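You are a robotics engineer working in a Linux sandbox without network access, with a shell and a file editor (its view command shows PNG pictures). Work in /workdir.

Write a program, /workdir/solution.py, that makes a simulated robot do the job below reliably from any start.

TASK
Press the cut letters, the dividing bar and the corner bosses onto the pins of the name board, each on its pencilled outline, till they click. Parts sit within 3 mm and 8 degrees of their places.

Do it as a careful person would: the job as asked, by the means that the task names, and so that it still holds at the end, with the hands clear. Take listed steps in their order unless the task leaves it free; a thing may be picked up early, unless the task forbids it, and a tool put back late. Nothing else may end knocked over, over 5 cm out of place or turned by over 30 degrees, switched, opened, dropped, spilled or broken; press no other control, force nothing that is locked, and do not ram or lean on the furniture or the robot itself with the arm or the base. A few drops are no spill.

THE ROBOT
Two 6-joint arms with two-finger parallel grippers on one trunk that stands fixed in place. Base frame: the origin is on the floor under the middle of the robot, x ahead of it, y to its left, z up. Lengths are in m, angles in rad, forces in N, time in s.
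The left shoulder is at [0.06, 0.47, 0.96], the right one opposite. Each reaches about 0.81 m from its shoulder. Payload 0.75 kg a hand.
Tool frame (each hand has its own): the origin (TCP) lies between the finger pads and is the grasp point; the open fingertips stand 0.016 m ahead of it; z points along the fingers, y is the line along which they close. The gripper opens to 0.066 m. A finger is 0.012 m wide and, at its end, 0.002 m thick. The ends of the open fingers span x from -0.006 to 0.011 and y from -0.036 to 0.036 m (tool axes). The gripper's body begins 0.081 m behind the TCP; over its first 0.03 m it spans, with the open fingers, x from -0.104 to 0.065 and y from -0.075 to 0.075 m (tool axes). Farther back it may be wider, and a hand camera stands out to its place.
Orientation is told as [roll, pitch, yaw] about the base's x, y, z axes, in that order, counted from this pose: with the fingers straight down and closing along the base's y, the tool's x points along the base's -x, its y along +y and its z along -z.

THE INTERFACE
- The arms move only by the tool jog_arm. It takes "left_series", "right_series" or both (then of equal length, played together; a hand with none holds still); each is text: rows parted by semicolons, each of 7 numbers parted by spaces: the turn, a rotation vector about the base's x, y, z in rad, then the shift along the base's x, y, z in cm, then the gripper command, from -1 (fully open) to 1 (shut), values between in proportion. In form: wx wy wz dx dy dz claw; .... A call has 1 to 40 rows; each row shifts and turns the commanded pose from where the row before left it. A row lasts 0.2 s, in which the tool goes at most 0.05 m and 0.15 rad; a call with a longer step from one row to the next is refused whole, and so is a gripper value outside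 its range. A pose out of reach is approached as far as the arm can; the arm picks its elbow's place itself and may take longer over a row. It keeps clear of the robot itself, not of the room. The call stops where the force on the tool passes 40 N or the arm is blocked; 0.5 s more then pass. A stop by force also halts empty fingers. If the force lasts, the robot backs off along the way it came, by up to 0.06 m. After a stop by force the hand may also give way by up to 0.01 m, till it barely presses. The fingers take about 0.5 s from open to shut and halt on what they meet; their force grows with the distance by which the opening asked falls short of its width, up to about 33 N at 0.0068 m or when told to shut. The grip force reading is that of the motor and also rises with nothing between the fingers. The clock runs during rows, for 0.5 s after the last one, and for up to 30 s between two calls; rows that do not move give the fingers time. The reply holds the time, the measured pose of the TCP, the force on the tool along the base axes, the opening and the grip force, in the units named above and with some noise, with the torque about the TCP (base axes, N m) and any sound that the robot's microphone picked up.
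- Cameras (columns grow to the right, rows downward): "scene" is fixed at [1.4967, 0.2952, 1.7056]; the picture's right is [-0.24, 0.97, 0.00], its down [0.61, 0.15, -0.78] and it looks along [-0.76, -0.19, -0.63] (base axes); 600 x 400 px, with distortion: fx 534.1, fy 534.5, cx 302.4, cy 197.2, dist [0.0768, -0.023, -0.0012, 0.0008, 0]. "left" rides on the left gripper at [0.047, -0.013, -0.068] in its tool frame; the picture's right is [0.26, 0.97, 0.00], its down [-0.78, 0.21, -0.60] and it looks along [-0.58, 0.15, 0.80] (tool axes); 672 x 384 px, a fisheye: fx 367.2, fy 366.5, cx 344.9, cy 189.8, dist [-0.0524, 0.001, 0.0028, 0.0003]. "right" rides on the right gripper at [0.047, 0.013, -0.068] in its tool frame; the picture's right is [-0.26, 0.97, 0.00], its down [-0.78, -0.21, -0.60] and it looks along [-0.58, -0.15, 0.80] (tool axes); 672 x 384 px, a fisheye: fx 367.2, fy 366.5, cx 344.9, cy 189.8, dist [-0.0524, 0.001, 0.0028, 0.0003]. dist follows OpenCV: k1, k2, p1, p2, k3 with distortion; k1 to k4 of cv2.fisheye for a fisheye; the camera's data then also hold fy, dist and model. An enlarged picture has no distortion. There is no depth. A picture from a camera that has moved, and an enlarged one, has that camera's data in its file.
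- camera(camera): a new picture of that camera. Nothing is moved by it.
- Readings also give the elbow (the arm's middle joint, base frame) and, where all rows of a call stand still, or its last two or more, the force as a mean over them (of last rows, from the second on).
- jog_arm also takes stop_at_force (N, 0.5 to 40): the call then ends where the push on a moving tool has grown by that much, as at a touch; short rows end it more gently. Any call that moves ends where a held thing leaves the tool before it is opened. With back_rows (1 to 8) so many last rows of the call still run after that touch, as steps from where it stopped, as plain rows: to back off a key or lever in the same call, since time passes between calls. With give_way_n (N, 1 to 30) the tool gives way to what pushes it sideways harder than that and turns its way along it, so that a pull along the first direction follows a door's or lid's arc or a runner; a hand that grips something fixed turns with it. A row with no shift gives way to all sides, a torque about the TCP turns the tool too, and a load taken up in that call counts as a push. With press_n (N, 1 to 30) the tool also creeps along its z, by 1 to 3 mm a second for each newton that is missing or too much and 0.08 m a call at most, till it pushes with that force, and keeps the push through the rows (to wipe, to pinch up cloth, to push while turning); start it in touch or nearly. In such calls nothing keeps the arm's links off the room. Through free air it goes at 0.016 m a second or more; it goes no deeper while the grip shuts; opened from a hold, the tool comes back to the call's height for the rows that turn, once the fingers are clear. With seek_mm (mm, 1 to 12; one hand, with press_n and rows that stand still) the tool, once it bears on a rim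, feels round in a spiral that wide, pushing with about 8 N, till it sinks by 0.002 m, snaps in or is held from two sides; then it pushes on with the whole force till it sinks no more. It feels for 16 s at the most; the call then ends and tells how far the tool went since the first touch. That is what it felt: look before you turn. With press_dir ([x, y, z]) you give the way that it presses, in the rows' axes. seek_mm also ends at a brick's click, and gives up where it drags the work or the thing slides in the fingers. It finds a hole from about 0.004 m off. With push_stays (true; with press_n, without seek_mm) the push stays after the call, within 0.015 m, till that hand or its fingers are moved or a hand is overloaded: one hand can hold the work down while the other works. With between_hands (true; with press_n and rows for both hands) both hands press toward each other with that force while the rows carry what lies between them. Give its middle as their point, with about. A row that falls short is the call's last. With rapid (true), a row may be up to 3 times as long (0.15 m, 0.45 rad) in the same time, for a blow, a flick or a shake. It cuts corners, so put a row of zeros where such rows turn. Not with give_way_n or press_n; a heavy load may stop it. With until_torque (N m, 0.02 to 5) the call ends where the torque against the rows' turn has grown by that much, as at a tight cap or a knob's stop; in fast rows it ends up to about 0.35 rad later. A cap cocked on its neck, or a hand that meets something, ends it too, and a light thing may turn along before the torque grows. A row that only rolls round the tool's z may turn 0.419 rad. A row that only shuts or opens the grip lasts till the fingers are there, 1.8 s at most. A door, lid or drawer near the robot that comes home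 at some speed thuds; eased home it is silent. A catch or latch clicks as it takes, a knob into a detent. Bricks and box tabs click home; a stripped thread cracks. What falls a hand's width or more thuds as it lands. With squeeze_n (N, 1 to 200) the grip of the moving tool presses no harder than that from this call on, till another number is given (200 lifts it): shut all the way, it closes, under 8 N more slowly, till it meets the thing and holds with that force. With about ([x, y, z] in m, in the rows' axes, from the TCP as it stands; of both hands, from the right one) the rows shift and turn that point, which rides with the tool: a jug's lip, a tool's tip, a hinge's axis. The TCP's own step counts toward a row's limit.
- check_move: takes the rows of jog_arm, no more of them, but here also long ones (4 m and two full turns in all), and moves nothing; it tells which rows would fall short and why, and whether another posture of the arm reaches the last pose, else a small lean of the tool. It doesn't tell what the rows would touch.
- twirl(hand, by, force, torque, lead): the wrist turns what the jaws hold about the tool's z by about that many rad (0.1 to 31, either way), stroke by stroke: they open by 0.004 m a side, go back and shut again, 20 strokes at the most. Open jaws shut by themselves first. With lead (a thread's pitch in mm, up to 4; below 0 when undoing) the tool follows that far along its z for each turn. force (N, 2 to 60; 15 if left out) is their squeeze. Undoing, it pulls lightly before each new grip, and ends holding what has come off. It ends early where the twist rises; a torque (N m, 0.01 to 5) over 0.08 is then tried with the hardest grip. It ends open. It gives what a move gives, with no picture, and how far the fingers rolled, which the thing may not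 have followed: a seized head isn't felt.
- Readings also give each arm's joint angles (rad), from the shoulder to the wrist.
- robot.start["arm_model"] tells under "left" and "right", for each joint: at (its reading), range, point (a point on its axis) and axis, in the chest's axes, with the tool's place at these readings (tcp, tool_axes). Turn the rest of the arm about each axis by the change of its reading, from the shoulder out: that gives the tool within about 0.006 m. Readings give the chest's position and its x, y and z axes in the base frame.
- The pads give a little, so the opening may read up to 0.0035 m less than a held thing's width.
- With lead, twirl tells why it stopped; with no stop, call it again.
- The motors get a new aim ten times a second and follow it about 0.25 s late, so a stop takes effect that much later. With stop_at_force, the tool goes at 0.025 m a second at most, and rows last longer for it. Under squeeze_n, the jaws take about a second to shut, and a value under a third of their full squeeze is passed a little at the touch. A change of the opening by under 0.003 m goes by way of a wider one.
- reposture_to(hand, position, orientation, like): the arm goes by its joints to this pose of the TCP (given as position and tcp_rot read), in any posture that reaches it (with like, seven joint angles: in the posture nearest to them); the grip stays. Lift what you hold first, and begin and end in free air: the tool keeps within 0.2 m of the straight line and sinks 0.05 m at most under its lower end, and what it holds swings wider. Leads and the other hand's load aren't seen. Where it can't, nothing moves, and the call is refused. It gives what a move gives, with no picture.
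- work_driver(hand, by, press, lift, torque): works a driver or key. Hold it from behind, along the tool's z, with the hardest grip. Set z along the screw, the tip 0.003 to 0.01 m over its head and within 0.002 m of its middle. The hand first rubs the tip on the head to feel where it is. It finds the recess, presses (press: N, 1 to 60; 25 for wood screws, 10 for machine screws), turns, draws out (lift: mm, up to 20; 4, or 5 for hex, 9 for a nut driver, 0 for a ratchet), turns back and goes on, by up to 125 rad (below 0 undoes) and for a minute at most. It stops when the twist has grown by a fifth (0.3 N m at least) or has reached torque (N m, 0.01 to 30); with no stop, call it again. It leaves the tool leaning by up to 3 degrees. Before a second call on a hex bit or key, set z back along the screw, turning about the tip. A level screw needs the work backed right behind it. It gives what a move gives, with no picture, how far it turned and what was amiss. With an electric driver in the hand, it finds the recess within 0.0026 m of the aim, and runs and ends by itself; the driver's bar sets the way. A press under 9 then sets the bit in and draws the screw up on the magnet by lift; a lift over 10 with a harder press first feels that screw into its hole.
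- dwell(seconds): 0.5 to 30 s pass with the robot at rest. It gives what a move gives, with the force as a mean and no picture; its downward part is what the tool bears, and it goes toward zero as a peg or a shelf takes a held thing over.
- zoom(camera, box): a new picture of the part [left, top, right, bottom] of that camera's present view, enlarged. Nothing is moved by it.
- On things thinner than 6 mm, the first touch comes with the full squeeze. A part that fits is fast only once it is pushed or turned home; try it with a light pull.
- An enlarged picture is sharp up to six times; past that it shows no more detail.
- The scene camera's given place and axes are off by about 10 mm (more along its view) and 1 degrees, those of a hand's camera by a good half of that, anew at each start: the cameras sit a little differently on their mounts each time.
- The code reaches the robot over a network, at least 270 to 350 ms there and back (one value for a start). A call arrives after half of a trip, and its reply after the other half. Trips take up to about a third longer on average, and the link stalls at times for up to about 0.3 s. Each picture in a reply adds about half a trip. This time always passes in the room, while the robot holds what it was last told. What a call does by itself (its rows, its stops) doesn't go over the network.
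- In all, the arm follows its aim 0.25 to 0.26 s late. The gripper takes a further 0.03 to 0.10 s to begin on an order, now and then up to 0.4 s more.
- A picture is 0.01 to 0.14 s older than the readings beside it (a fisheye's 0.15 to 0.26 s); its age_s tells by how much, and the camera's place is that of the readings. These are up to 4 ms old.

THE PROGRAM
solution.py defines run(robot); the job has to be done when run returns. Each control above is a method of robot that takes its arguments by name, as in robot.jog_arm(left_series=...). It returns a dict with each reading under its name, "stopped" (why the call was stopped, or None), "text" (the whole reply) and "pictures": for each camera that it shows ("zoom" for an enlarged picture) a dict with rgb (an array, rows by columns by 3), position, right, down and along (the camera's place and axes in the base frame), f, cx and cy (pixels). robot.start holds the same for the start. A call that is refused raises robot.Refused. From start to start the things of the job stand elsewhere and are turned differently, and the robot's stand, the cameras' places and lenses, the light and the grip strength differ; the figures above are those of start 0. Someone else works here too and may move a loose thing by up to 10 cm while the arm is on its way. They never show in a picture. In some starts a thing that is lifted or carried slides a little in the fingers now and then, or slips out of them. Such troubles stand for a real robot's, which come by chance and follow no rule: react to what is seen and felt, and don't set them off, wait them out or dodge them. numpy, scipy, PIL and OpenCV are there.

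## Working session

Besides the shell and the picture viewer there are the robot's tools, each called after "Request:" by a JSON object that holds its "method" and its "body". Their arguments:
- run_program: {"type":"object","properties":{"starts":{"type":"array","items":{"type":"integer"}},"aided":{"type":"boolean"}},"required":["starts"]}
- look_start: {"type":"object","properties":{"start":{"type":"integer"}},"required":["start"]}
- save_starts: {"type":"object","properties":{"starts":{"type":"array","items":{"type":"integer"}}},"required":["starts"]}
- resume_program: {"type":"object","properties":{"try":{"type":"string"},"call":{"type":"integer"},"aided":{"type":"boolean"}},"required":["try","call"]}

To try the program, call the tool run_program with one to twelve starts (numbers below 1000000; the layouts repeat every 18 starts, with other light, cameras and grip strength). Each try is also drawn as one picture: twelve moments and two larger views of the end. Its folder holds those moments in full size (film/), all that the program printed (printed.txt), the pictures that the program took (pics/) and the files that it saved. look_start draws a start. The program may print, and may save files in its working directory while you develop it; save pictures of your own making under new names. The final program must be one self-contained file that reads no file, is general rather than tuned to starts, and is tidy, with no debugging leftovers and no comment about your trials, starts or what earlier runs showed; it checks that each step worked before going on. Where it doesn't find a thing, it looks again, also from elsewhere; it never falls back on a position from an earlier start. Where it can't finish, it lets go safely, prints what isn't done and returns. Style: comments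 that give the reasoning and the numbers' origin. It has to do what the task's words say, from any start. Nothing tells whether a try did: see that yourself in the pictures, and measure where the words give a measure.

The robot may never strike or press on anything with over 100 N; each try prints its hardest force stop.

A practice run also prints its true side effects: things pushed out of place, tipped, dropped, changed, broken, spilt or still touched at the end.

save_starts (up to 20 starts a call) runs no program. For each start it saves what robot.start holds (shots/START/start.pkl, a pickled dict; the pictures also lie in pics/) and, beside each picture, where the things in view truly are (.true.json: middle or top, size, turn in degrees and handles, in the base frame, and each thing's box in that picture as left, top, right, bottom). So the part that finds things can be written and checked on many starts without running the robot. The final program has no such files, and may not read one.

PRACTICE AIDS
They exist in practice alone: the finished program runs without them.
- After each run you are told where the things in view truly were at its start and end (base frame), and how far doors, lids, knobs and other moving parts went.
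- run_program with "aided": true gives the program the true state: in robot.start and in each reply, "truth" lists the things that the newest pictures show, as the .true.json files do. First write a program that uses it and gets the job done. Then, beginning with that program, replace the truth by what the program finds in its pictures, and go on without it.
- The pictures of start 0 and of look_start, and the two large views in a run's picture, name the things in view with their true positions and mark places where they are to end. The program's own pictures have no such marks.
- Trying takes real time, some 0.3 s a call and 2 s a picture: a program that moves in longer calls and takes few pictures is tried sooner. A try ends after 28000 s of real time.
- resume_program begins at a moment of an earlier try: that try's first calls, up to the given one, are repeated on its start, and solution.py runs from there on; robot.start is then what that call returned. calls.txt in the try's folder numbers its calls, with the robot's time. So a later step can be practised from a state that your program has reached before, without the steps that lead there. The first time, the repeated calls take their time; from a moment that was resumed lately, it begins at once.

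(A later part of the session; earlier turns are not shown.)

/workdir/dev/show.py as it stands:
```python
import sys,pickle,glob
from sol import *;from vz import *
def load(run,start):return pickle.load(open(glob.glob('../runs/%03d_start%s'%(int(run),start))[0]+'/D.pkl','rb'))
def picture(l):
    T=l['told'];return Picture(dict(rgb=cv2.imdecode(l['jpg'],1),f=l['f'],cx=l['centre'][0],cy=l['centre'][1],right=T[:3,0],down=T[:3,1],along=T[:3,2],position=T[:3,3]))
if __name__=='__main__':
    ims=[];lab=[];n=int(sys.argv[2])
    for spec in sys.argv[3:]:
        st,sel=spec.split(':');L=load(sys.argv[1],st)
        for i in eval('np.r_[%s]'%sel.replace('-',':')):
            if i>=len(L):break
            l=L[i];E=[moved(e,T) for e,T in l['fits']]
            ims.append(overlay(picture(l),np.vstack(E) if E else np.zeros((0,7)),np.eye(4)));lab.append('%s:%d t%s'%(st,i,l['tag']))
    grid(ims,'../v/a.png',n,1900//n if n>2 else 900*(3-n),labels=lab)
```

Request:
{"method": "run_program", "body": {"starts": [46,19,22,24,29,33], "aided": true}}

```text
start 46: the program crashed; ended at 198 s after 62 calls; force stops 0; side effects: none; picture: runs/029_start46/film.png
truly, at the start (base frame, m): name board middle [0.451, 0.17, 0.75], turned -93.0 degrees; cut letter middle [0.54, -0.31, 0.746], turned 149.0 degrees; cut letter middle [0.525, 0.56, 0.746], turned -177.0 degrees; cut letter middle [0.47, -0.13, 0.746], turned 79.0 degrees; cut letter middle [0.486, -0.055, 0.746], turned -83.0 degrees; cut letter middle [0.629, 0.035, 0.746], turned 115.0 degrees; cut letter middle [0.624, 0.329, 0.747], turned -142.0 degrees; cut letter middle [0.585, 0.404, 0.746], turned 2.0 degrees; cut letter middle [0.408, 0.427, 0.746], turned -11.0 degrees; dividing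 bar middle [0.47, -0.239, 0.746], turned -3.0 degrees; corner boss middle [0.569, -0.101, 0.748], turned 59.0 degrees; corner boss middle [0.394, -0.042, 0.748], turned 106.0 degrees; corner boss middle [0.384, 0.512, 0.748], turned -74.0 degrees; corner boss middle [0.458, 0.467, 0.748], turned -114.0 degrees; clip jaw middle [0.62, 0.487, 0.754], turned to -0.0 degrees (shut 0.0, open 40.0); binder clip middle [0.625, 0.485, 0.748], turned 160.0 degrees
truly, at the end (base frame, m): name board middle [0.451, 0.17, 0.75], turned -93.0 degrees; cut letter middle [0.54, -0.31, 0.746], turned 149.0 degrees; cut letter middle [0.525, 0.56, 0.746], turned -177.0 degrees; cut letter middle [0.47, -0.13, 0.746], turned 79.0 degrees; cut letter middle [0.486, -0.055, 0.746], turned -83.0 degrees; cut letter middle [0.442, 0.234, 0.763], turned -63.0 degrees; cut letter middle [0.624, 0.329, 0.747], turned -142.0 degrees; cut letter middle [0.585, 0.404, 0.746], turned 2.0 degrees; cut letter middle [0.408, 0.427, 0.746], turned -11.0 degrees; dividing bar middle [0.47, -0.239, 0.746], turned -3.0 degrees; corner boss middle [0.569, -0.101, 0.748], turned 59.0 degrees; corner boss middle [0.394, -0.042, 0.748], turned 106.0 degrees; corner boss middle [0.384, 0.512, 0.748], turned -74.0 degrees; corner boss middle [0.458, 0.467, 0.748], turned -114.0 degrees; set square middle [0.643, 0.326, 0.741], turned 102.0 degrees; paper weight middle [0.715, 0.165, 0.763], turned 90.0 degrees
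truly, parts that move: clip jaw turns from 0 (shut) to 40 (open) degrees: -0 at the start, -0 to -0 on the way, -0 at the end
sim 197 real 297
Traceback (most recent call last):
  File "solution.py", line 2419, in run
    _run1(robot)
    ~~~~~^^^^^^^
  File "solution.py", line 2387, in run
    try: _run0(robot)
         ~~~~~^^^^^^^
  File "solution.py", line 2281, in run
    job.finish(kinds)
    ~~~~~~~~~~^^^^^^^
  File "solution.py", line 2262, in finish
    elif self.attempt(leg):
         ~~~~~~~~~~~~^^^^^
  File "solution.py", line 2224, in attempt
    self.carry_out(leg)
    ~~~~~~~~~~~~~~^^^^^
  File "solution.py", line 2307, in g
    r = f(*a, **k)
  File "solution.py", line 2206, in carry_out
    self.seat(hand, leg.part, leg.place, leg.goal)
    ~~~~~~~~~^^^^^^^^^^^^^^^^^^^^^^^^^^^^^^^^^^^^^
  File "solution.py", line 2166, in seat
    hand.carry_to(self.survey.board() @ home, 24 * MM)
    ~~~~~~~~~~~~~^^^^^^^^^^^^^^^^^^^^^^^^^^^^^^^^^^^^^
  File "solution.py", line 2412, in _carry
    try: return _carry0(h, goal, height)
                ~~~~~~~^^^^^^^^^^^^^^^^^
  File "solution.py", line 2307, in g
    r = f(*a, **k)
  File "solution.py", line 1868, in carry_to
    self.arm.follow(joints[1:])
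    ~~~~~~~~~~~~~~~^^^^^^^^^^^^
  File "solution.py", line 2410, in f
    tr('DROP', shape.name, truth_of(h.arm.robot))
                           ~~~~~~~~^^^^^^^^^^^^^
  File "solution.py", line 2397, in truth_of
    return [(k['name'].split()[-1], [round(v * 1e3) for v in k['centre']], k['tilt']) for k in t if k['tilt'] > 1 or k['centre'][2] > 0.762]
                                                                                                    ~^^^^^^^^
KeyError: 'tilt'

start 19: the program crashed; ended at 3164 s after 1709 calls; force stops 0; side effects: none; picture: runs/029_start19/film.png
truly, at the start (base frame, m): name board middle [0.564, 0.143, 0.75], turned -89.0 degrees; cut letter middle [0.554, -0.292, 0.746], turned -121.0 degrees; cut letter middle [0.423, 0.479, 0.746], turned -84.0 degrees; cut letter middle [0.464, -0.268, 0.746], turned 107.0 degrees; cut letter middle [0.53, -0.084, 0.746], turned -94.0 degrees; cut letter middle [0.624, -0.086, 0.746], turned 116.0 degrees; cut letter middle [0.51, 0.53, 0.746], turned 179.0 degrees; cut letter middle [0.656, 0.37, 0.746], turned 83.0 degrees; cut letter middle [0.504, 0.347, 0.746], turned 155.0 degrees; dividing bar middle [0.517, -0.193, 0.746], turned -11.0 degrees; corner boss middle [0.43, -0.125, 0.748], turned 133.0 degrees; corner boss middle [0.425, 0.007, 0.748], turned -59.0 degrees; corner boss middle [0.596, 0.457, 0.748], turned 73.0 degrees; corner boss middle [0.442, 0.553, 0.748], turned -22.0 degrees; set square middle [0.693, 0.326, 0.741], turned 102.0 degrees; clip jaw middle [0.67, 0.487, 0.754], turned to -0.0 degrees (shut 0.0, open 40.0)
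truly, at the end (base frame, m): name board middle [0.545, 0.123, 0.75], turned -89.0 degrees; cut letter middle [0.582, 0.205, 0.758], turned -89.0 degrees; cut letter middle [0.591, 0.141, 0.758], turned -89.0 degrees; cut letter middle [0.582, 0.089, 0.758], turned 93.0 degrees; cut letter middle [0.593, 0.038, 0.758], turned -89.0 degrees; cut letter middle [0.495, 0.223, 0.758], turned -89.0 degrees; cut letter middle [0.489, 0.163, 0.758], turned -89.0 degrees; cut letter middle [0.476, 0.104, 0.764], turned -127.0 degrees; cut letter middle [0.489, 0.013, 0.758], turned -88.0 degrees; dividing bar middle [0.444, 0.234, 0.76], turned -70.0 degrees; corner boss middle [0.43, -0.125, 0.748], turned 133.0 degrees; corner boss middle [0.425, 0.007, 0.748], turned -59.0 degrees; corner boss middle [0.596, 0.457, 0.748], turned 73.0 degrees; corner boss middle [0.456, 0.298, 0.748], turned -48.0 degrees; set square middle [0.693, 0.326, 0.741], turned 102.0 degrees; clip jaw middle [0.67, 0.487, 0.754], turned to -0.0 degrees (shut 0.0, open 40.0)
truly, parts that move: clip jaw turns from 0 (shut) to 40 (open) degrees: -0 at the start, -0 to -0 on the way, -0 at the end
Trying again: the ni has left the fingers.
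Trying again: the o has left the fingers.
Trying again: the ya has left the fingers.
Trying again: the aa has left the fingers.
Looking again: a part is missing or out of reach.
Looking again: a part is missing or out of reach.
Looking again: a part is missing or out of reach.
Trying again: the bar has left the fingers.
Trying again: the bar has left the fingers.
Trying again: the bar did not go onto its pins.
Trying again: the bar did not go onto its pins.
Trying again: the bar did not go onto its pins.
Trying again: the bar could not be pinched and was drawn closer.
sim 3164 real 3272
Traceback (most recent call last):
  File "solution.py", line 2419, in run
    _run1(robot)
    ~~~~~^^^^^^^
  File "solution.py", line 2387, in run
    try: _run0(robot)
         ~~~~~^^^^^^^
  File "solution.py", line 2281, in run
    job.finish(kinds)
    ~~~~~~~~~~^^^^^^^
  File "solution.py", line 2262, in finish
    elif self.attempt(leg):
         ~~~~~~~~~~~~^^^^^
  File "solution.py", line 2224, in attempt
    self.carry_out(leg)
    ~~~~~~~~~~~~~~^^^^^
  File "solution.py", line 2307, in g
    r = f(*a, **k)
  File "solution.py", line 2206, in carry_out
    self.seat(hand, leg.part, leg.place, leg.goal)
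    ~~~~~~~~~^^^^^^^^^^^^^^^^^^^^^^^^^^^^^^^^^^^^^
  File "solution.py", line 2166, in seat
    hand.carry_to(self.survey.board() @ home, 24 * MM)
    ~~~~~~~~~~~~~^^^^^^^^^^^^^^^^^^^^^^^^^^^^^^^^^^^^^
  File "solution.py", line 2412, in _carry
    try: return _carry0(h, goal, height)
                ~~~~~~~^^^^^^^^^^^^^^^^^
  File "solution.py", line 2307, in g
    r = f(*a, **k)
  File "solution.py", line 1868, in carry_to
    self.arm.follow(joints[1:])
    ~~~~~~~~~~~~~~~^^^^^^^^^^^^
  File "solution.py", line 2410, in f
    tr('DROP', shape.name, truth_of(h.arm.robot))
                           ~~~~~~~~^^^^^^^^^^^^^
  File "solution.py", line 2397, in truth_of
    return [(k['name'].split()[-1], [round(v * 1e3) for v in k['centre']], k['tilt']) for k in t if k['tilt'] > 1 or k['centre'][2] > 0.762]
                                                                                                    ~^^^^^^^^
KeyError: 'tilt'

start 22: the program crashed; ended at 1030 s after 465 calls; force stops 0; side effects: none; picture: runs/029_start22/film.png
truly, at the start (base frame, m): name board middle [0.577, 0.097, 0.75], turned -94.0 degrees; cut letter middle [0.607, -0.245, 0.746], turned -113.0 degrees; cut letter middle [0.609, 0.46, 0.746], turned -153.0 degrees; cut letter middle [0.64, -0.139, 0.746], turned -167.0 degrees; cut letter middle [0.48, -0.144, 0.746], turned 61.0 degrees; cut letter middle [0.691, -0.328, 0.746], turned 80.0 degrees; cut letter middle [0.695, 0.336, 0.746], turned 97.0 degrees; cut letter middle [0.609, 0.348, 0.746], turned -78.0 degrees; cut letter middle [0.533, 0.316, 0.746], turned -108.0 degrees; dividing bar middle [0.477, -0.349, 0.746], turned 83.0 degrees; corner boss middle [0.617, -0.316, 0.748], turned 51.0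 degrees; corner boss middle [0.548, -0.178, 0.748], turned -97.0 degrees; corner boss middle [0.485, 0.393, 0.748], turned 87.0 degrees; corner boss middle [0.467, 0.355, 0.748], turned -99.0 degrees
truly, at the end (base frame, m): name board middle [0.555, 0.081, 0.75], turned -94.0 degrees; cut letter middle [0.6, 0.16, 0.758], turned -94.0 degrees; cut letter middle [0.609, 0.46, 0.746], turned -153.0 degrees; cut letter middle [0.498, -0.239, 0.757], turned -49.0 degrees; cut letter middle [0.48, -0.144, 0.746], turned 61.0 degrees; cut letter middle [0.508, -0.287, 0.753], turned -116.0 degrees; cut letter middle [0.529, 0.333, 0.746], turned -167.0 degrees; cut letter middle [0.506, 0.046, 0.758], turned -94.0 degrees; cut letter middle [0.491, -0.024, 0.758], turned -93.0 degrees; dividing bar middle [0.477, -0.349, 0.746], turned 83.0 degrees; corner boss middle [0.617, -0.316, 0.748], turned 51.0 degrees; corner boss middle [0.548, -0.178, 0.748], turned -97.0 degrees; corner boss middle [0.485, 0.393, 0.748], turned 87.0 degrees; corner boss middle [0.467, 0.355, 0.748], turned -99.0 degrees; clip jaw middle [0.72, 0.437, 0.754], turned to -0.0 degrees (shut 0.0, open 40.0); binder clip middle [0.726, 0.435, 0.748], turned 160.0 degrees
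truly, parts that move: clip jaw turns from 0 (shut) to 40 (open) degrees: -0 at the start, -0 to -0 on the way, -0 at the end
Trying again: the ni has left the fingers.
Trying again: the aa has left the fingers.
Trying again: the o has left the fingers.
Trying again: the ya has left the fingers.
sim 1030 real 1171
Traceback (most recent call last):
  File "solution.py", line 2419, in run
    _run1(robot)
    ~~~~~^^^^^^^
  File "solution.py", line 2387, in run
    try: _run0(robot)
         ~~~~~^^^^^^^
  File "solution.py", line 2281, in run
    job.finish(kinds)
    ~~~~~~~~~~^^^^^^^
  File "solution.py", line 2262, in finish
    elif self.attempt(leg):
         ~~~~~~~~~~~~^^^^^
  File "solution.py", line 2224, in attempt
    self.carry_out(leg)
    ~~~~~~~~~~~~~~^^^^^
  File "solution.py", line 2307, in g
    r = f(*a, **k)
  File "solution.py", line 2209, in carry_out
    hand.carry_to(goal, 24 * MM)
    ~~~~~~~~~~~~~^^^^^^^^^^^^^^^
  File "solution.py", line 2412, in _carry
    try: return _carry0(h, goal, height)
                ~~~~~~~^^^^^^^^^^^^^^^^^
  File "solution.py", line 2307, in g
    r = f(*a, **k)
  File "solution.py", line 1868, in carry_to
    self.arm.follow(joints[1:])
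    ~~~~~~~~~~~~~~~^^^^^^^^^^^^
  File "solution.py", line 2410, in f
    tr('DROP', shape.name, truth_of(h.arm.robot))
                           ~~~~~~~~^^^^^^^^^^^^^
  File "solution.py", line 2397, in truth_of
    return [(k['name'].split()[-1], [round(v * 1e3) for v in k['centre']], k['tilt']) for k in t if k['tilt'] > 1 or k['centre'][2] > 0.762]
                                                                                                    ~^^^^^^^^
KeyError: 'tilt'

start 24: the program crashed; ended at 885 s after 440 calls; force stops 0; side effects: none; picture: runs/029_start24/film.png
truly, at the start (base frame, m): name board middle [0.513, 0.096, 0.75], turned -86.0 degrees; cut letter middle [0.45, -0.121, 0.746], turned -69.0 degrees; cut letter middle [0.693, 0.274, 0.748], turned -173.0 degrees; cut letter middle [0.64, -0.348, 0.746], turned 109.0 degrees; cut letter middle [0.652, -0.114, 0.746], turned -5.0 degrees; cut letter middle [0.422, -0.39, 0.746], turned 19.0 degrees; cut letter middle [0.42, 0.396, 0.746], turned 174.0 degrees; cut letter middle [0.508, 0.331, 0.746], turned 87.0 degrees; cut letter middle [0.537, 0.511, 0.746], turned -62.0 degrees; dividing bar middle [0.515, -0.285, 0.746], turned 0.0 degrees; corner boss middle [0.536, -0.115, 0.748], turned 11.0 degrees; corner boss middle [0.652, -0.187, 0.748], turned -89.0 degrees; corner boss middle [0.691, 0.374, 0.748], turned -154.0 degrees; corner boss middle [0.608, 0.369, 0.748], turned -89.0 degrees
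truly, at the end (base frame, m): name board middle [0.488, 0.112, 0.75], turned -86.0 degrees; cut letter middle [0.495, 0.068, 0.758], turned -76.0 degrees; cut letter middle [0.516, 0.273, 0.758], turned 10.0 degrees; cut letter middle [0.527, 0.08, 0.758], turned 95.0 degrees; cut letter middle [0.652, -0.114, 0.746], turned -5.0 degrees; cut letter middle [0.432, 0.209, 0.758], turned -86.0 degrees; cut letter middle [0.43, 0.148, 0.758], turned -86.0 degrees; cut letter middle [0.466, 0.145, 0.766], turned -137.0 degrees; cut letter middle [0.439, -0.002, 0.758], turned -86.0 degrees; dividing bar middle [0.515, -0.285, 0.746], turned 0.0 degrees; corner boss middle [0.536, -0.115, 0.748], turned 11.0 degrees; corner boss middle [0.652, -0.187, 0.748], turned -89.0 degrees; corner boss middle [0.691, 0.374, 0.748], turned -154.0 degrees; corner boss middle [0.608, 0.369, 0.748], turned -89.0 degrees; set square middle [0.712, 0.284, 0.741], turned 110.0 degrees; clip jaw middle [0.67, 0.437, 0.754], turned to -0.0 degrees (shut 0.0, open 40.0)
truly, parts that move: clip jaw turns from 0 (shut) to 40 (open) degrees: -0 at the start, -0 to -0 on the way, -0 at the end
Trying again: the ya has left the fingers.
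Trying again: the aa has left the fingers.
sim 884 real 1010
Traceback (most recent call last):
  File "solution.py", line 2419, in run
    _run1(robot)
    ~~~~~^^^^^^^
  File "solution.py", line 2387, in run
    try: _run0(robot)
         ~~~~~^^^^^^^
  File "solution.py", line 2281, in run
    job.finish(kinds)
    ~~~~~~~~~~^^^^^^^
  File "solution.py", line 2262, in finish
    elif self.attempt(leg):
         ~~~~~~~~~~~~^^^^^
  File "solution.py", line 2224, in attempt
    self.carry_out(leg)
    ~~~~~~~~~~~~~~^^^^^
  File "solution.py", line 2307, in g
    r = f(*a, **k)
  File "solution.py", line 2206, in carry_out
    self.seat(hand, leg.part, leg.place, leg.goal)
    ~~~~~~~~~^^^^^^^^^^^^^^^^^^^^^^^^^^^^^^^^^^^^^
  File "solution.py", line 2166, in seat
    hand.carry_to(self.survey.board() @ home, 24 * MM)
    ~~~~~~~~~~~~~^^^^^^^^^^^^^^^^^^^^^^^^^^^^^^^^^^^^^
  File "solution.py", line 2412, in _carry
    try: return _carry0(h, goal, height)
                ~~~~~~~^^^^^^^^^^^^^^^^^
  File "solution.py", line 2307, in g
    r = f(*a, **k)
  File "solution.py", line 1868, in carry_to
    self.arm.follow(joints[1:])
    ~~~~~~~~~~~~~~~^^^^^^^^^^^^
  File "solution.py", line 2410, in f
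    tr('DROP', shape.name, truth_of(h.arm.robot))
                           ~~~~~~~~^^^^^^^^^^^^^
  File "solution.py", line 2397, in truth_of
    return [(k['name'].split()[-1], [round(v * 1e3) for v in k['centre']], k['tilt']) for k in t if k['tilt'] > 1 or k['centre'][2] > 0.762]
                                                                                                    ~^^^^^^^^
KeyError: 'tilt'

start 29: the program crashed; ended at 856 s after 309 calls; force stops 0; side effects: nb letter on the floor; picture: runs/029_start29/film.png
truly, at the start (base frame, m): name board middle [0.551, 0.123, 0.75], turned -88.0 degrees; cut letter middle [0.595, -0.173, 0.746], turned 100.0 degrees; cut letter middle [0.523, 0.489, 0.746], turned -131.0 degrees; cut letter middle [0.675, -0.17, 0.746], turned -157.0 degrees; cut letter middle [0.507, -0.115, 0.746], turned -117.0 degrees; cut letter middle [0.588, -0.399, 0.746], turned -4.0 degrees; cut letter middle [0.48, 0.359, 0.746], turned -170.0 degrees; cut letter middle [0.655, 0.351, 0.746], turned 163.0 degrees; cut letter middle [0.636, 0.517, 0.746], turned -18.0 degrees; dividing bar middle [0.6, -0.298, 0.746], turned 0.0 degrees; corner boss middle [0.653, -0.085, 0.748], turned -138.0 degrees; corner boss middle [0.477, -0.266, 0.748], turned 63.0 degrees; corner boss middle [0.575, 0.387, 0.748], turned 150.0 degrees; corner boss middle [0.46, 0.447, 0.748], turned -90.0 degrees
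truly, at the end (base frame, m): name board middle [0.551, 0.123, 0.75], turned -88.0 degrees; cut letter middle [0.501, -0.104, 0.758], turned -24.0 degrees; cut letter middle [0.523, 0.489, 0.746], turned -131.0 degrees; cut letter middle [0.675, -0.17, 0.746], turned -157.0 degrees; cut letter middle [0.507, -0.115, 0.746], turned -117.0 degrees; cut letter middle [0.974, -0.78, 0.006], turned 13.0 degrees; cut letter middle [0.485, 0.218, 0.758], turned -1.0 degrees; cut letter middle [0.655, 0.351, 0.746], turned 163.0 degrees; cut letter middle [0.636, 0.517, 0.746], turned -18.0 degrees; dividing bar middle [0.6, -0.298, 0.746], turned 0.0 degrees; corner boss middle [0.653, -0.085, 0.748], turned -138.0 degrees; corner boss middle [0.477, -0.266, 0.748], turned 63.0 degrees; corner boss middle [0.575, 0.387, 0.748], turned 150.0 degrees; corner boss middle [0.46, 0.447, 0.748], turned -90.0 degrees; set square middle [0.743, 0.276, 0.741], turned 102.0 degrees; clip jaw middle [0.72, 0.437, 0.754], turned to -0.0 degrees (shut 0.0, open 40.0)
truly, parts that move: clip jaw turns from 0 (shut) to 40 (open) degrees: -0 at the start, -0 to -0 on the way, -0 at the end
Trying again: the aa has left the fingers.
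Trying again: the right arm stopped: stopped in row 30 (right hand): the held thing left the tool; the commanded pose is now the measured one.
Trying again: the ni has left the fingers.
Trying again: the right arm stopped: stopped in row 9 (right hand): the held thing left the tool; the commanded pose is now the measured one.
sim 855 real 992
Traceback (most recent call last):
  File "solution.py", line 2419, in run
    _run1(robot)
    ~~~~~^^^^^^^
  File "solution.py", line 2387, in run
    try: _run0(robot)
         ~~~~~^^^^^^^
  File "solution.py", line 2281, in run
    job.finish(kinds)
    ~~~~~~~~~~^^^^^^^
  File "solution.py", line 2262, in finish
    elif self.attempt(leg):
         ~~~~~~~~~~~~^^^^^
  File "solution.py", line 2224, in attempt
    self.carry_out(leg)
    ~~~~~~~~~~~~~~^^^^^
  File "solution.py", line 2307, in g
    r = f(*a, **k)
  File "solution.py", line 2206, in carry_out
    self.seat(hand, leg.part, leg.place, leg.goal)
    ~~~~~~~~~^^^^^^^^^^^^^^^^^^^^^^^^^^^^^^^^^^^^^
  File "solution.py", line 2166, in seat
    hand.carry_to(self.survey.board() @ home, 24 * MM)
    ~~~~~~~~~~~~~^^^^^^^^^^^^^^^^^^^^^^^^^^^^^^^^^^^^^
  File "solution.py", line 2412, in _carry
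    try: return _carry0(h, goal, height)
                ~~~~~~~^^^^^^^^^^^^^^^^^
  File "solution.py", line 2307, in g
    r = f(*a, **k)
  File "solution.py", line 1868, in carry_to
    self.arm.follow(joints[1:])
    ~~~~~~~~~~~~~~~^^^^^^^^^^^^
  File "solution.py", line 2410, in f
    tr('DROP', shape.name, truth_of(h.arm.robot))
                           ~~~~~~~~^^^^^^^^^^^^^
  File "solution.py", line 2397, in truth_of
    return [(k['name'].split()[-1], [round(v * 1e3) for v in k['centre']], k['tilt']) for k in t if k['tilt'] > 1 or k['centre'][2] > 0.762]
                                                                                                    ~^^^^^^^^
KeyError: 'tilt'

start 33: the program crashed; ended at 583 s after 258 calls; force stops 0; side effects: none; picture: runs/029_start33/film.png
truly, at the start (base frame, m): name board middle [0.583, 0.084, 0.75], turned -94.0 degrees; cut letter middle [0.554, -0.243, 0.746], turned -76.0 degrees; cut letter middle [0.739, 0.345, 0.746], turned 174.0 degrees; cut letter middle [0.636, -0.211, 0.746], turned 55.0 degrees; cut letter middle [0.474, -0.152, 0.746], turned -82.0 degrees; cut letter middle [0.669, -0.136, 0.746], turned -94.0 degrees; cut letter middle [0.54, 0.416, 0.746], turned -68.0 degrees; cut letter middle [0.625, 0.361, 0.746], turned 94.0 degrees; cut letter middle [0.486, 0.34, 0.746], turned -75.0 degrees; dividing bar middle [0.618, -0.319, 0.746], turned -2.0 degrees; corner boss middle [0.461, -0.291, 0.748], turned 95.0 degrees; corner boss middle [0.621, -0.279, 0.748], turned -49.0 degrees; corner boss middle [0.597, 0.437, 0.748], turned -162.0 degrees; corner boss middle [0.465, 0.449, 0.748], turned 112.0 degrees; clip jaw middle [0.72, 0.437, 0.754], turned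 to -0.0 degrees (shut 0.0, open 40.0); binder clip middle [0.725, 0.435, 0.748], turned 160.0 degrees
truly, at the end (base frame, m): name board middle [0.564, 0.104, 0.75], turned -93.0 degrees; cut letter middle [0.487, -0.112, 0.746], turned -32.0 degrees; cut letter middle [0.739, 0.345, 0.746], turned 174.0 degrees; cut letter middle [0.636, -0.211, 0.746], turned 55.0 degrees; cut letter middle [0.607, 0.015, 0.758], turned -93.0 degrees; cut letter middle [0.522, 0.207, 0.758], turned -93.0 degrees; cut letter middle [0.515, 0.216, 0.77], turned -87.0 degrees; cut letter middle [0.625, 0.361, 0.746], turned 94.0 degrees; cut letter middle [0.486, 0.34, 0.746], turned -75.0 degrees; dividing bar middle [0.618, -0.319, 0.746], turned -2.0 degrees; corner boss middle [0.461, -0.291, 0.748], turned 95.0 degrees; corner boss middle [0.621, -0.279, 0.748], turned -49.0 degrees; corner boss middle [0.597, 0.437, 0.748], turned -162.0 degrees; corner boss middle [0.465, 0.449, 0.748], turned 112.0 degrees; set square middle [0.743, 0.276, 0.741], turned 102.0 degrees; clip jaw middle [0.72, 0.437, 0.754], turned to -0.0 degrees (shut 0.0, open 40.0)
truly, parts that move: clip jaw turns from 0 (shut) to 40 (open) degrees: -0 at the start, -0 to -0 on the way, -0 at the end
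Trying again: the ni has left the fingers.
Trying again: the aa has left the fingers.
sim 582 real 733
Traceback (most recent call last):
  File "solution.py", line 2419, in run
    _run1(robot)
    ~~~~~^^^^^^^
  File "solution.py", line 2387, in run
    try: _run0(robot)
         ~~~~~^^^^^^^
  File "solution.py", line 2281, in run
    job.finish(kinds)
    ~~~~~~~~~~^^^^^^^
  File "solution.py", line 2262, in finish
    elif self.attempt(leg):
         ~~~~~~~~~~~~^^^^^
  File "solution.py", line 2224, in attempt
    self.carry_out(leg)
    ~~~~~~~~~~~~~~^^^^^
  File "solution.py", line 2307, in g
    r = f(*a, **k)
  File "solution.py", line 2206, in carry_out
    self.seat(hand, leg.part, leg.place, leg.goal)
    ~~~~~~~~~^^^^^^^^^^^^^^^^^^^^^^^^^^^^^^^^^^^^^
  File "solution.py", line 2166, in seat
    hand.carry_to(self.survey.board() @ home, 24 * MM)
    ~~~~~~~~~~~~~^^^^^^^^^^^^^^^^^^^^^^^^^^^^^^^^^^^^^
  File "solution.py", line 2412, in _carry
    try: return _carry0(h, goal, height)
                ~~~~~~~^^^^^^^^^^^^^^^^^
  File "solution.py", line 2307, in g
    r = f(*a, **k)
  File "solution.py", line 1868, in carry_to
    self.arm.follow(joints[1:])
    ~~~~~~~~~~~~~~~^^^^^^^^^^^^
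  File "solution.py", line 2410, in f
    tr('DROP', shape.name, truth_of(h.arm.robot))
                           ~~~~~~~~^^^^^^^^^^^^^
  File "solution.py", line 2397, in truth_of
    return [(k['name'].split()[-1], [round(v * 1e3) for v in k['centre']], k['tilt']) for k in t if k['tilt'] > 1 or k['centre'][2] > 0.762]
                                                                                                    ~^^^^^^^^
KeyError: 'tilt'
```

```bash
cd /workdir/runs; sed -i "s/k\['tilt'\]/k.get('tilt', 0)/g" ../dev/x_drops.py; for s in 19 22 24 29 33; do echo "#### $s"; grep -E "DROP|REPLAN|=====|!! carry_out|MISSING|HEARD.*(thud|left the)" 029_start$s/trace.txt | sed -E 's/carry_out//; s/real.*//; s/ +/ /g' | cut -c1-170 | head -48; done; cat ../dev/p6a.txt | cut -c1-330
```

```text
#### 19
 118 ===== left ya cost 9.4 place None from [666.16 354.44 743.66] to [-244.17 -151.49 -12. ] lean 35 
 190 ===== right ni cost 7.4 place None from [ 621.76 -101.48 744.04] to [ 188.54 -132.62 -12. ] lean 35 
 246 DROP ni [('weight', [765, 165, 763], 0)]
 246 !! the ni has left the fingers
 256 ===== right aa cost 6.8 place None from [ 547.05 -305.09 744.64] to [ 39.44 -149.27 -12. ] lean 30 
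 337 ===== right da cost 9.9 place None from [527.83 -96.9 743.55] to [218.87 -71.54 -12. ] lean 30 
 374 ===== left la cost 0.3 place 5 from [525.08 518.53 743.83] to [-41.1 -54.9 0. ] lean 24 
 458 ===== left o cost 0.2 place 7 from [512.46 335.11 742.87] to [109.3 -57.4 0. ] lean 30 
 528 ===== right o cost 6.0 place None from [ 456.67 -279.49 743.17] to [ 85.56 -130.97 -12. ] lean 30 
 566 DROP o [('weight', [765, 165, 763], 0)]
 566 !! the o has left the fingers
 576 look_around MISSING ['ni']
 659 ===== left ya cost 0.5 place 6 from [426.24 373.41 742.99] to [ 38.3 -47.1 0. ] lean 24 
 700 DROP ya [('letter', [501, 143, 767], 12), ('weight', [765, 165, 763], 0)]
 700 !! the ya has left the fingers
 710 look_around MISSING ['ni', 'ya']
 801 ===== left aa cost 1.1 place 0 from [417.99 94.01 743.55] to [-81.4 39.1 0. ] lean 30 
 839 DROP aa [('letter', [501, 143, 767], 12), ('weight', [765, 165, 763], 0)]
 839 !! the aa has left the fingers
 988 look_around MISSING ['ni', 'ya']
 1079 ===== left aa cost 25.5 place None from [542.74 181.59 751.19] to [-241.41 -139.61 -12. ] lean 10 
 1138 ===== left o cost 0.8 place 2 from [422.5 -46.22 744.15] to [34.5 36.6 0. ] lean 30 
 1232 ===== left aa cost 1.2 place 0 from [418.51 374.87 743.75] to [-81.4 39.1 0. ] lean 39 
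 1308 ===== left na cost 1.7 place 1 from [423.54 472.8 742.9 ] to [-17.3 47. 0. ] lean 30 
 1388 ===== left da cost 7.3 place 3 from [486.39 -85.98 742.96] to [85.9 47. 0. ] lean 39 
 1476 look_around MISSING ['ya']
 1559 ===== right ni cost 8.6 place None from [427.55 -55.78 743.28] to [ 38.82 -132.78 -12. ] lean 24 
 1627 ===== left ni cost 2.1 place 4 from [403.44 74.94 743.76] to [-101. -47.5 0. ] lean 24 
 1717 look_around MISSING ['ya']
 1810 look_around MISSING ['ya']
 1810 ===== right bar cost 5.5 place None from [ 508.01 -201.62 742.47] to [ 10.63 -133.66 -12. ] lean 30 
 1867 DROP bar [('letter', [480, 119, 766], 10), ('bar', [404, -52, 746], 90), ('weight', [765, 165, 763], 0)]
 1867 !! the bar has left the fingers
 1878 look_around MISSING ['ya']
 1878 ===== left bar cost 0.4 place 8 from [395.91 -58.28 742.05] to [0. 0. 0.] lean 30 
 1931 DROP bar [('letter', [479, 118, 766], 10), ('bar', [458, 206, 771], 91), ('weight', [765, 165, 763], 0)]
 1931 !! the bar has left the fingers
 1942 look_around MISSING ['ya']
 1942 ===== left bar cost 2.9 place 8 from [435.21 202.68 748.76] to [0. 0. 0.] lean 10 
 2214 !! the bar did not go onto its pins
 2346 look_around MISSING ['ya']
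 2346 ===== left bar cost 1.3 place 8 from [430.11 210.99 743.01] to [0. 0. 0.] lean 24 
 2627 !! the bar did not go onto its pins
 2648 look_around MISSING ['ya']
 2648 ===== left bar cost 0.9 place 8 from [425.58 223.97 744.12] to [0. 0. 0.] lean 35 
 2938 !! the bar did not go onto its pins
 2963 look_around MISSING ['ya']
 2963 ===== left bar cost 50.0 place None from [409.96 228.24 726.22] to [-138.58 -162.32 -31.65] lean 36 
#### 22
 118 ===== right ni cost 8.0 place None from [ 693.36 -329.44 743.68] to [ 42.13 -83.55 0. ] lean 39 
 194 DROP ni [('letter', [508, -286, 753], 16)]
 194 !! the ni has left the fingers
 204 look_around MISSING ['ni']
 289 ===== right aa cost 9.0 place None from [ 609.42 -245.98 743.17] to [ 40.9 -83.75 0. ] lean 30 
 340 ===== left aa cost 2.4 place 0 from [493.82 58.76 755.51] to [-81.4 39.1 0. ] lean 39 
 375 DROP aa [('letter', [594, 152, 762], 13), ('letter', [508, -286, 753], 16), ('weight', [815, 115, 763], 0)]
 375 !! the aa has left the fingers
 386 look_around MISSING ['ni']
 470 ===== left aa cost 2.5 place 0 from [596.4 151.54 757.55] to [-81.4 39.1 0. ] lean 35 
 551 ===== right o cost 0.3 place 7 from [ 642.01 -139.85 742.76] to [109.3 -57.4 0. ] lean 30 
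 599 DROP o [('letter', [498, -239, 757], 129), ('letter', [508, -287, 753], 16)]
 599 !! the o has left the fingers
 610 look_around MISSING ['ni', 'o']
 692 ===== left ya cost 0.5 place 6 from [613.32 347.92 743.1 ] to [ 38.3 -47.1 0. ] lean 30 
 731 DROP ya [('letter', [498, -239, 757], 129), ('letter', [508, -287, 753], 16), ('letter', [511, 62, 762], 7), ('weight', [815, 115, 763], 0)]
 731 !! the ya has left the fingers
 741 look_around MISSING ['ni', 'o']
 824 ===== left ya cost 0.9 place 6 from [512.93 62.04 758.26] to [ 38.3 -47.1 0. ] lean 30 
 918 ===== left o cost 0.9 place 7 from [537.76 316.61 742.8 ] to [109.3 -57.4 0. ] lean 35 
 987 ===== left la cost 5.6 place None from [700.53 335.6 743.27] to [-245.96 -66.41 -12. ] lean 30 
#### 24
 115 ===== right ni cost 7.3 place None from [ 416.82 -388.78 744.18] to [ 31.22 -74.93 0. ] lean 30 
 190 ===== left ni cost 0.8 place 4 from [437.16 60.23 754.73] to [-101. -47.5 0. ] lean 24 
 267 ===== left o cost 0.2 place 7 from [530.72 512.41 742.85] to [109.3 -57.4 0. ] lean 30 
 362 ===== right o cost 6.4 place None from [ 633.93 -347.4 742.91] to [ 59.04 -85.78 0. ] lean 30 
 412 ===== left o cost 0.3 place 2 from [406.03 44.4 753.28] to [34.5 36.6 0. ] lean 30 
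 509 ===== left la cost 0.3 place 5 from [413.8 397.5 743.43] to [-41.1 -54.9 0. ] lean 30 
 579 ===== left ya cost 0.8 place 6 from [502.11 332.49 742.84] to [ 38.3 -47.1 0. ] lean 17 
 611 DROP ya [('letter', [693, 274, 748], 3), ('letter', [466, 145, 766], 14), ('weight', [765, 115, 763], 0)]
 611 !! the ya has left the fingers
 621 look_around MISSING ['ya']
 702 ===== left aa cost 1.8 place 0 from [ 442.19 -120.64 740.8 ] to [-81.4 39.1 0. ] lean 39 
 742 DROP aa [('letter', [693, 274, 748], 3), ('letter', [466, 145, 766], 14), ('weight', [765, 115, 763], 0)]
 742 !! the aa has left the fingers
 751 look_around MISSING ['ya']
 836 ===== left na cost 2.6 place 1 from [685.93 275.63 741.54] to [-17.3 47. 0. ] lean 24 
#### 29
 118 ===== right aa cost 8.1 place None from [ 597.74 -173.1 739.76] to [ 45.19 -75.4 0. ] lean 39 
 194 DROP aa [('weight', [815, 115, 763], 0)]
 194 !! the aa has left the fingers
 206 look_around MISSING ['da']
 299 ===== right ni cost 7.9 place None from [ 590.71 -399.47 739.68] to [ 44.87 -74.92 0. ] lean 39 
 328 HEARD None STOP stopped in row 30 (right hand): the held thing left the tool; the commanded pose is now the measured one
 329 !! the right arm stopped: stopped in row 30 (right hand): the held thing left the tool; the commanded pose is now the measured one
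 340 look_around MISSING ['da']
 431 ===== right ni cost 7.9 place None from [ 440.32 -263.44 740.06] to [ 237.14 -126.74 -12. ] lean 17 
 467 DROP ni []
 467 !! the ni has left the fingers
 582 look_around MISSING ['da']
 673 ===== right ni cost 7.3 place None from [ 433.75 -168.3 741.08] to [ 177.95 -124.35 -12. ] lean 30 
 698 HEARD thud STOP stopped in row 9 (right hand): the held thing left the tool; the commanded pose is now the measured one
 699 !! the right arm stopped: stopped in row 9 (right hand): the held thing left the tool; the commanded pose is now the measured one
 709 look_around MISSING ['da', 'ni']
 804 ===== left la cost 0.3 place 5 from [481.77 359.2 740.84] to [-41.1 -54.9 0. ] lean 30 
#### 33
 122 ===== right ni cost 8.6 place None from [ 664.61 -141.02 740.08] to [ 26.38 -70.62 0. ] lean 39 
 185 DROP ni [('weight', [815, 115, 763], 0)]
 185 !! the ni has left the fingers
 201 ===== left ni cost 17.3 place 4 from [525.43 37.34 747.88] to [-101. -47.5 0. ] lean 10 
 306 ===== right aa cost 8.2 place None from [ 547.4 -245.51 739.83] to [198.76 -82.49 -12. ] lean 30 
 344 DROP aa [('weight', [815, 115, 763], 0)]
 344 !! the aa has left the fingers
 354 ===== right da cost 12.6 place None from [ 469.07 -153.65 739.91] to [ 47.33 -78.31 0. ] lean 30 
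 432 ===== left da cost 5.5 place 3 from [480.35 59.69 752.42] to [85.9 47. 0. ] lean 39 
 548 ===== left la cost 0.4 place 5 from [544.27 414.16 739.84] to [-41.1 -54.9 0. ] lean 30 
18  r:o=10{LEAN43}{s1.15} SLIDE[-23. -12.] r:ni>7B l:ni=1{tilt 8}{n63} r:aa>9B{n76} l:aa=1{tilt 17}{n65} l:la=1 l:ya=1 r:da=2(e1.0){s1.09} SLIDE[ 0. 35.] l:na=5(e1.0){tilt 23}{n66} l:o=3(e0.9){tilt 17}{n60} r:bar>9L l:bar=1 l:boss=0 r:boss=0 l:boss=1{s1.10} r:boss=2(e1.0) 10s
19  r:aa>6T r:ni>8T{tilt 3}{s1.09}{n67} r:da>9T{tilt 9}{n65} l:o=0 r:o>6T l:la=0{n60} l:o=1{s1.09} l:aa=1 l:ya>7T{s1.08}{n56} l:ya=0 l:na=2 SLIDE[-14.  30.] l:ni=3{s1.12} l:da=2(e1.0){n62} SLIDE[-9. -7.] r:bar>5T l:bar=0{n63} SLIDE[  0. -46.] l:boss=0 r:boss=0 l:boss=0 r:boss=12(e0.9)(S1.12){LEAN46} 19s
20  r:ni>6T r:aa>7T r:da>7T l:o=0 r:o=0 l:la=1 l:ya=1 l:aa=1 l:na=2 l:ni=2 l:da=3(e1.0){n61} SLIDE[-23.   0.] r:bar>5T l:bar=0 l:boss=0 l:boss=0 r:boss=0 r:boss=4(e0.9)(S1.10) 23s
21  l:la=0 l:o=0 l:ya=0 l:na=1 r:o>5T l:o=0 r:aa>6T l:aa=1 r:da=5(e0.9) l:ni=3 r:bar>5T l:bar=0 l:boss=0 l:boss=0 l:boss=0{s1.09} r:boss=1(e1.0) 22s
22  r:ni>8B{n63} l:ni=1{n58} SLIDE[-23.  12.] r:aa>8B{s1.09} l:aa=1{s1.10} r:da>11B{s1.08}{n47} l:da=5(e0.9) l:o=0 r:o>6T{s1.09}{n58} l:ya=1 l:o=1(e1.0){s1.10}{n73} SLIDE[  0. -24.] l:la>6T l:la=0 l:na>8T l:na=3(e1.0){tilt 5}{n49} r:bar>10L l:bar=2(e1.0) l:boss=0 r:boss=0 l:boss=0 r:boss=3(e0.9)(S1.09) 22s
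23  r:aa>7B l:aa=1 r:ni>8B{s1.10} l:ni=1 l:o=0 r:o=6(e0.8)(S1.12) l:la=0 l:ya=1{n62} l:na=2 r:da=3(e1.0) r:bar=8(e0.9)(S1.09){tilt 10}{n62} l:boss=0 r:boss=0 l:boss=0{s1.09} r:boss=1 14s
24  r:ni>7B l:ni=1 SLIDE[-23.  12.] l:o=0 r:o=0{s1.09} l:la=0 l:ya=1 r:aa>6T l:aa=1{s1.10} l:na=4(e0.9){n61} r:da>8T{s1.10}{n61} l:da=2 r:bar>6T{s1.08} l:bar=0{s1.10}{n70} l:boss=0 r:boss=0{s1.10} l:boss=0{s1.10} r:boss=2(e1.0) 23s
25  r:o>6B l:o=0 SLIDE[-23. -12.] r:da>7B l:da=1 l:o=0 l:ya=0{n59} l:na=1 r:aa=1 r:ni>8T{s1.09} r:ni=1{s1.09} l:la=2(e1.0) r:bar=5(e0.8)(S1.11){tilt 3} l:boss=0{s1.10} l:boss=0 r:boss=0 r:boss=1 17s
26  r:aa>8B{n50} l:aa=1 SLIDE[-23. -12.] r:ni>9B{s1.12} l:ni=1 r:o=0{s1.09} l:la=0 l:ya=1 l:o=1 l:na>7T l:na=2{n50} r:da=4(e1.0) r:bar>8B l:bar=0 l:boss=0 r:boss=0 l:boss=0 r:boss=1(e1.0) 17s
27  r:ni>7B l:ni=1 SLIDE[-23.  12.] r:aa>6T l:o=0 r:o>6B{n49} l:o=0 l:la=0 l:ya=1 l:aa=1{s1.09}{n65} l:na=3{n66} r:da>7T l:da=2 r:bar>6T{s1.10} l:bar=1{s1.10}{n71} l:boss=0 r:boss=0 l:boss=0{s1.10} r:boss=3(e0.9)(S1.08) 28s
28  l:ni>11T{s1.12} r:aa>6T l:o=0 r:o=0 l:la=1 l:ya=1 l:aa=1{n63} l:da=1{s1.11} l:na=1{n62} l:ni=3{n47} r:bar>5T l:bar=0 l:boss=0 l:boss=0 r:boss=0 r:boss=2(e1.0) 19s
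29  r:aa>8B{tilt 17}{n68} l:aa=1{s1.10}{n53} SLIDE[-23. -23.] r:ni>8B l:ni=1 l:la=0 l:o=1 r:o=1{tilt 9}{s1.08}{n67} l:na=2 l:ya>7T{n66} l:ya=1 r:da=6(e0.8)(S1.12) r:bar>9L{n62} l:bar=0 l:boss=0 r:boss=0 l:boss=0 r:boss=7(e0.9)(S1.10){s1.14} 16s
30  r:aa>6T l:la=0 l:o=0 r:o>5T l:o=0 l:ya=1 l:aa=1 l:na=1 r:da=3(e0.9) l:ni=3{s1.10}{n47} r:bar>5T l:bar=0 r:boss=12{jump 0.30}{LEAN46}{s1.17}{sw1.10} l:boss=0 l:boss=0 r:boss=1 71s
31  r:aa>7B{n52} l:aa=1{n52} SLIDE[-23. -23.] r:ni>7B{n61} l:ni=1 l:o=0 l:la=0 l:ya=1{n56} r:da=1{tilt 6}{n70} l:na=2 r:o=4(e0.9)(S1.10){tilt 4}{n67} r:bar=6(e1.0){tilt 20}{n74} l:boss=0 r:boss=0 l:boss=0 r:boss=1 26s
32  r:ni>7T{n56} r:o=0 l:la=0 l:na=1{n68} l:o=1{tilt 5} l:ya=1 l:da=1 l:aa=2(e1.0){s1.11}{n61} l:ni=6{s1.14} r:bar>5T l:bar=0{n65} l:boss=0 r:boss=0 l:boss=0 r:boss=1(e1.0) 21s
33  r:ni>9B{s1.11} l:ni=1 SLIDE[-23.  12.] r:aa>8B{s1.08} l:aa=2 r:o=0 l:la=0 l:ya>6T l:ya=0{n54} l:o=2(e1.0) SLIDE[  0. -35.] r:da=6(e0.8)(S1.12) l:na>12T{s1.11} l:na=6(e0.8)(S1.13){n60} r:bar>11B{n60} l:bar=3(e0.9)(S1.09) l:boss=0 r:boss=0 l:boss=1 r:boss=3(e0.9) 17s
34  r:ni>7T r:aa>6T l:o=0 r:o>5T l:o=0 l:la=0 l:ya=1{n57} l:aa=1{n64} l:na=2 SLIDE[-14.  30.] l:da=2 l:ni=2 r:bar>5T l:bar=0{n67} SLIDE[ -9. -53.] l:boss=0 l:boss=0 r:boss=0 r:boss=3(e0.9)(S1.09) 30s
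35  r:aa>6T l:o=0 l:la=0 l:o=0{s1.09} l:ya=0 l:aa=1 l:da=1 l:na=1 l:ni=9{s1.15} r:bar>5T l:bar=0{s1.10} l:boss=0 l:boss=0 r:boss=0 l:boss=1{s1.10} 33s
```

```bash
cd /workdir/runs; awk '$1>=673 && $1<=700' 029_start29/trace.txt | cut -c1-200; grep -n "" 029_start29/calls.txt | awk -F'[: ]+' '{print}' | grep -E " (68[0-9]|69[0-9])\.[0-9]" | cut -c1-200 | head; ls 029_start29/film; grep -l "left the" 0*/printed.txt | while read f; do echo "$f: $(grep -c 'left the' $f) $(grep 'left the' $f | grep -oE 'row [0-9]+|the [a-z]+ has left' | tr '\n' ',')"; done
```

```text
  673       pic 41
  673        fit [2, 6] 0.69 105 [-0.23  0.44  1.28 -0.38 -0.49  0.1 ]
  673        fit [2, 6] 0.23 43 [-0.5  -0.14  4.12 -1.68 -0.75  1.23]
  673        fit [2, 6] 0.13 37 [ 0.01 -0.07  0.69  0.71  0.67  0.06]
  673        fit [2, 6] 0.07 19 [-0.02 -0.04 12.48  3.05 -5.7   0.06]
  673     stock [('bar', 601, -299, 741, 0), ('o', 677, -171, 740, 23), ('ni', 434, -168, 741, -156), ('boss', 577, 387, 741, 0), ('boss', 462, 447, 741, 0), ('o', 638, 518, 740, 161), ('ya', 657, 351
  673     pic 42
  673  carry_out ===== right ni cost 7.3 place None from [ 433.75 -168.3   741.08] to [ 177.95 -124.35  -12.  ] lean 30 real 791
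  673   approach 
  682      pic 43
  682       search [2, 6] 0.87 277 [ 0.52  0.66 -0.02 -0.52 -0.63  0.69]
  682   take 
  688      settled 3 [-2.67 -1.1  -1.26] sag [ 2. 30.  2. -0. -4.  3.] F [ 6.2  8.4 -4.3]
  691      settled 2 [0.42 0.82 0.67] sag [ 3. 27. 11. -0. -1.  4.] F [-5.9 -6.2  2.5]
  693     opening 52.2 of 53.5 held-grip [ 0.18  0.03  0.    0.06 -0.34  0.1 ]
  693   carry_to 
  698      HEARD thud STOP stopped in row 9 (right hand): the held thing left the tool; the commanded pose is now the measured one
  699    !! carry_to the right arm stopped: stopped in row 9 (right hand): the held thing left the tool; the commanded pose is now the measured one
  699   !! carry_out the right arm stopped: stopped in row 9 (right hand): the held thing left the tool; the commanded pose is now the measured one
  699  put_back 
  699   release 
239:239 681.8 s jog_arm
240:240 682.2 s zoom
241:241 685.1 s jog_arm
242:242 686.6 s jog_arm
243:243 688.1 s jog_arm
244:244 689.8 s jog_arm
245:245 691.3 s jog_arm
246:246 693.1 s jog_arm
247:247 695.5 s jog_arm
248:248 698.0 s jog_arm
00_0s.png
01_25s.png
02_88s.png
03_119s.png
04_187s.png
05_218s.png
06_315s.png
07_407s.png
08_478s.png
09_583s.png
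10_750s.png
11_856s.png
016_start24/printed.txt: 1 row 7,
016_start28/printed.txt: 3 row 11,the aa has left,the bar has left,
019_start40/printed.txt: 1 row 40,
019_start46/printed.txt: 1 row 11,
019_start47/printed.txt: 2 row 11,the na has left,
023_start46/printed.txt: 1 row 7,
027_start53/printed.txt: 1 row 2,
029_start19/printed.txt: 6 the ni has left,the o has left,the ya has left,the aa has left,the bar has left,the bar has left,
029_start22/printed.txt: 4 the ni has left,the aa has left,the o has left,the ya has left,
029_start24/printed.txt: 2 the ya has left,the aa has left,
029_start29/printed.txt: 4 the aa has left,row 30,the ni has left,row 9,
029_start33/printed.txt: 2 the ni has left,the aa has left,
```

```bash
cd /workdir/dev; python3 show.py 29 3 29:43,26,35; python3 - <<'E'
from PIL import Image
a=Image.open('/workdir/v/a.png');print(a.size)
E
awk '$1>=299 && $1<=330' ../runs/029_start29/trace.txt | grep -E "pic|opening|HEARD|====" | cut -c1-160;  awk '$1>=431 && $1<=470' ../runs/029_start29/trace.txt | grep -E "pic|opening|HEARD|====" | cut -c1-160
```

```text
(1899, 633)
  299      pic 15
  299    pic 16
  299  carry_out ===== right ni cost 7.9 place None from [ 590.71 -399.47  739.68] to [ 44.87 -74.92   0.  ] lean 39 real 390
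  308      pic 17
  318     opening 51.4 of 53.1 held-grip [ 0.05  0.   -0.    0.03 -0.37 -0.75]
  328      HEARD None STOP stopped in row 30 (right hand): the held thing left the tool; the commanded pose is now the measured one
  431      pic 25
  431    pic 26
  431  carry_out ===== right ni cost 7.9 place None from [ 440.32 -263.44  740.06] to [ 237.14 -126.74  -12.  ] lean 17 real 549
  447      pic 27
  458     opening 47.8 of 49.1 held-grip [ 0.02  0.28  0.   -0.52  0.05  1.26]
```

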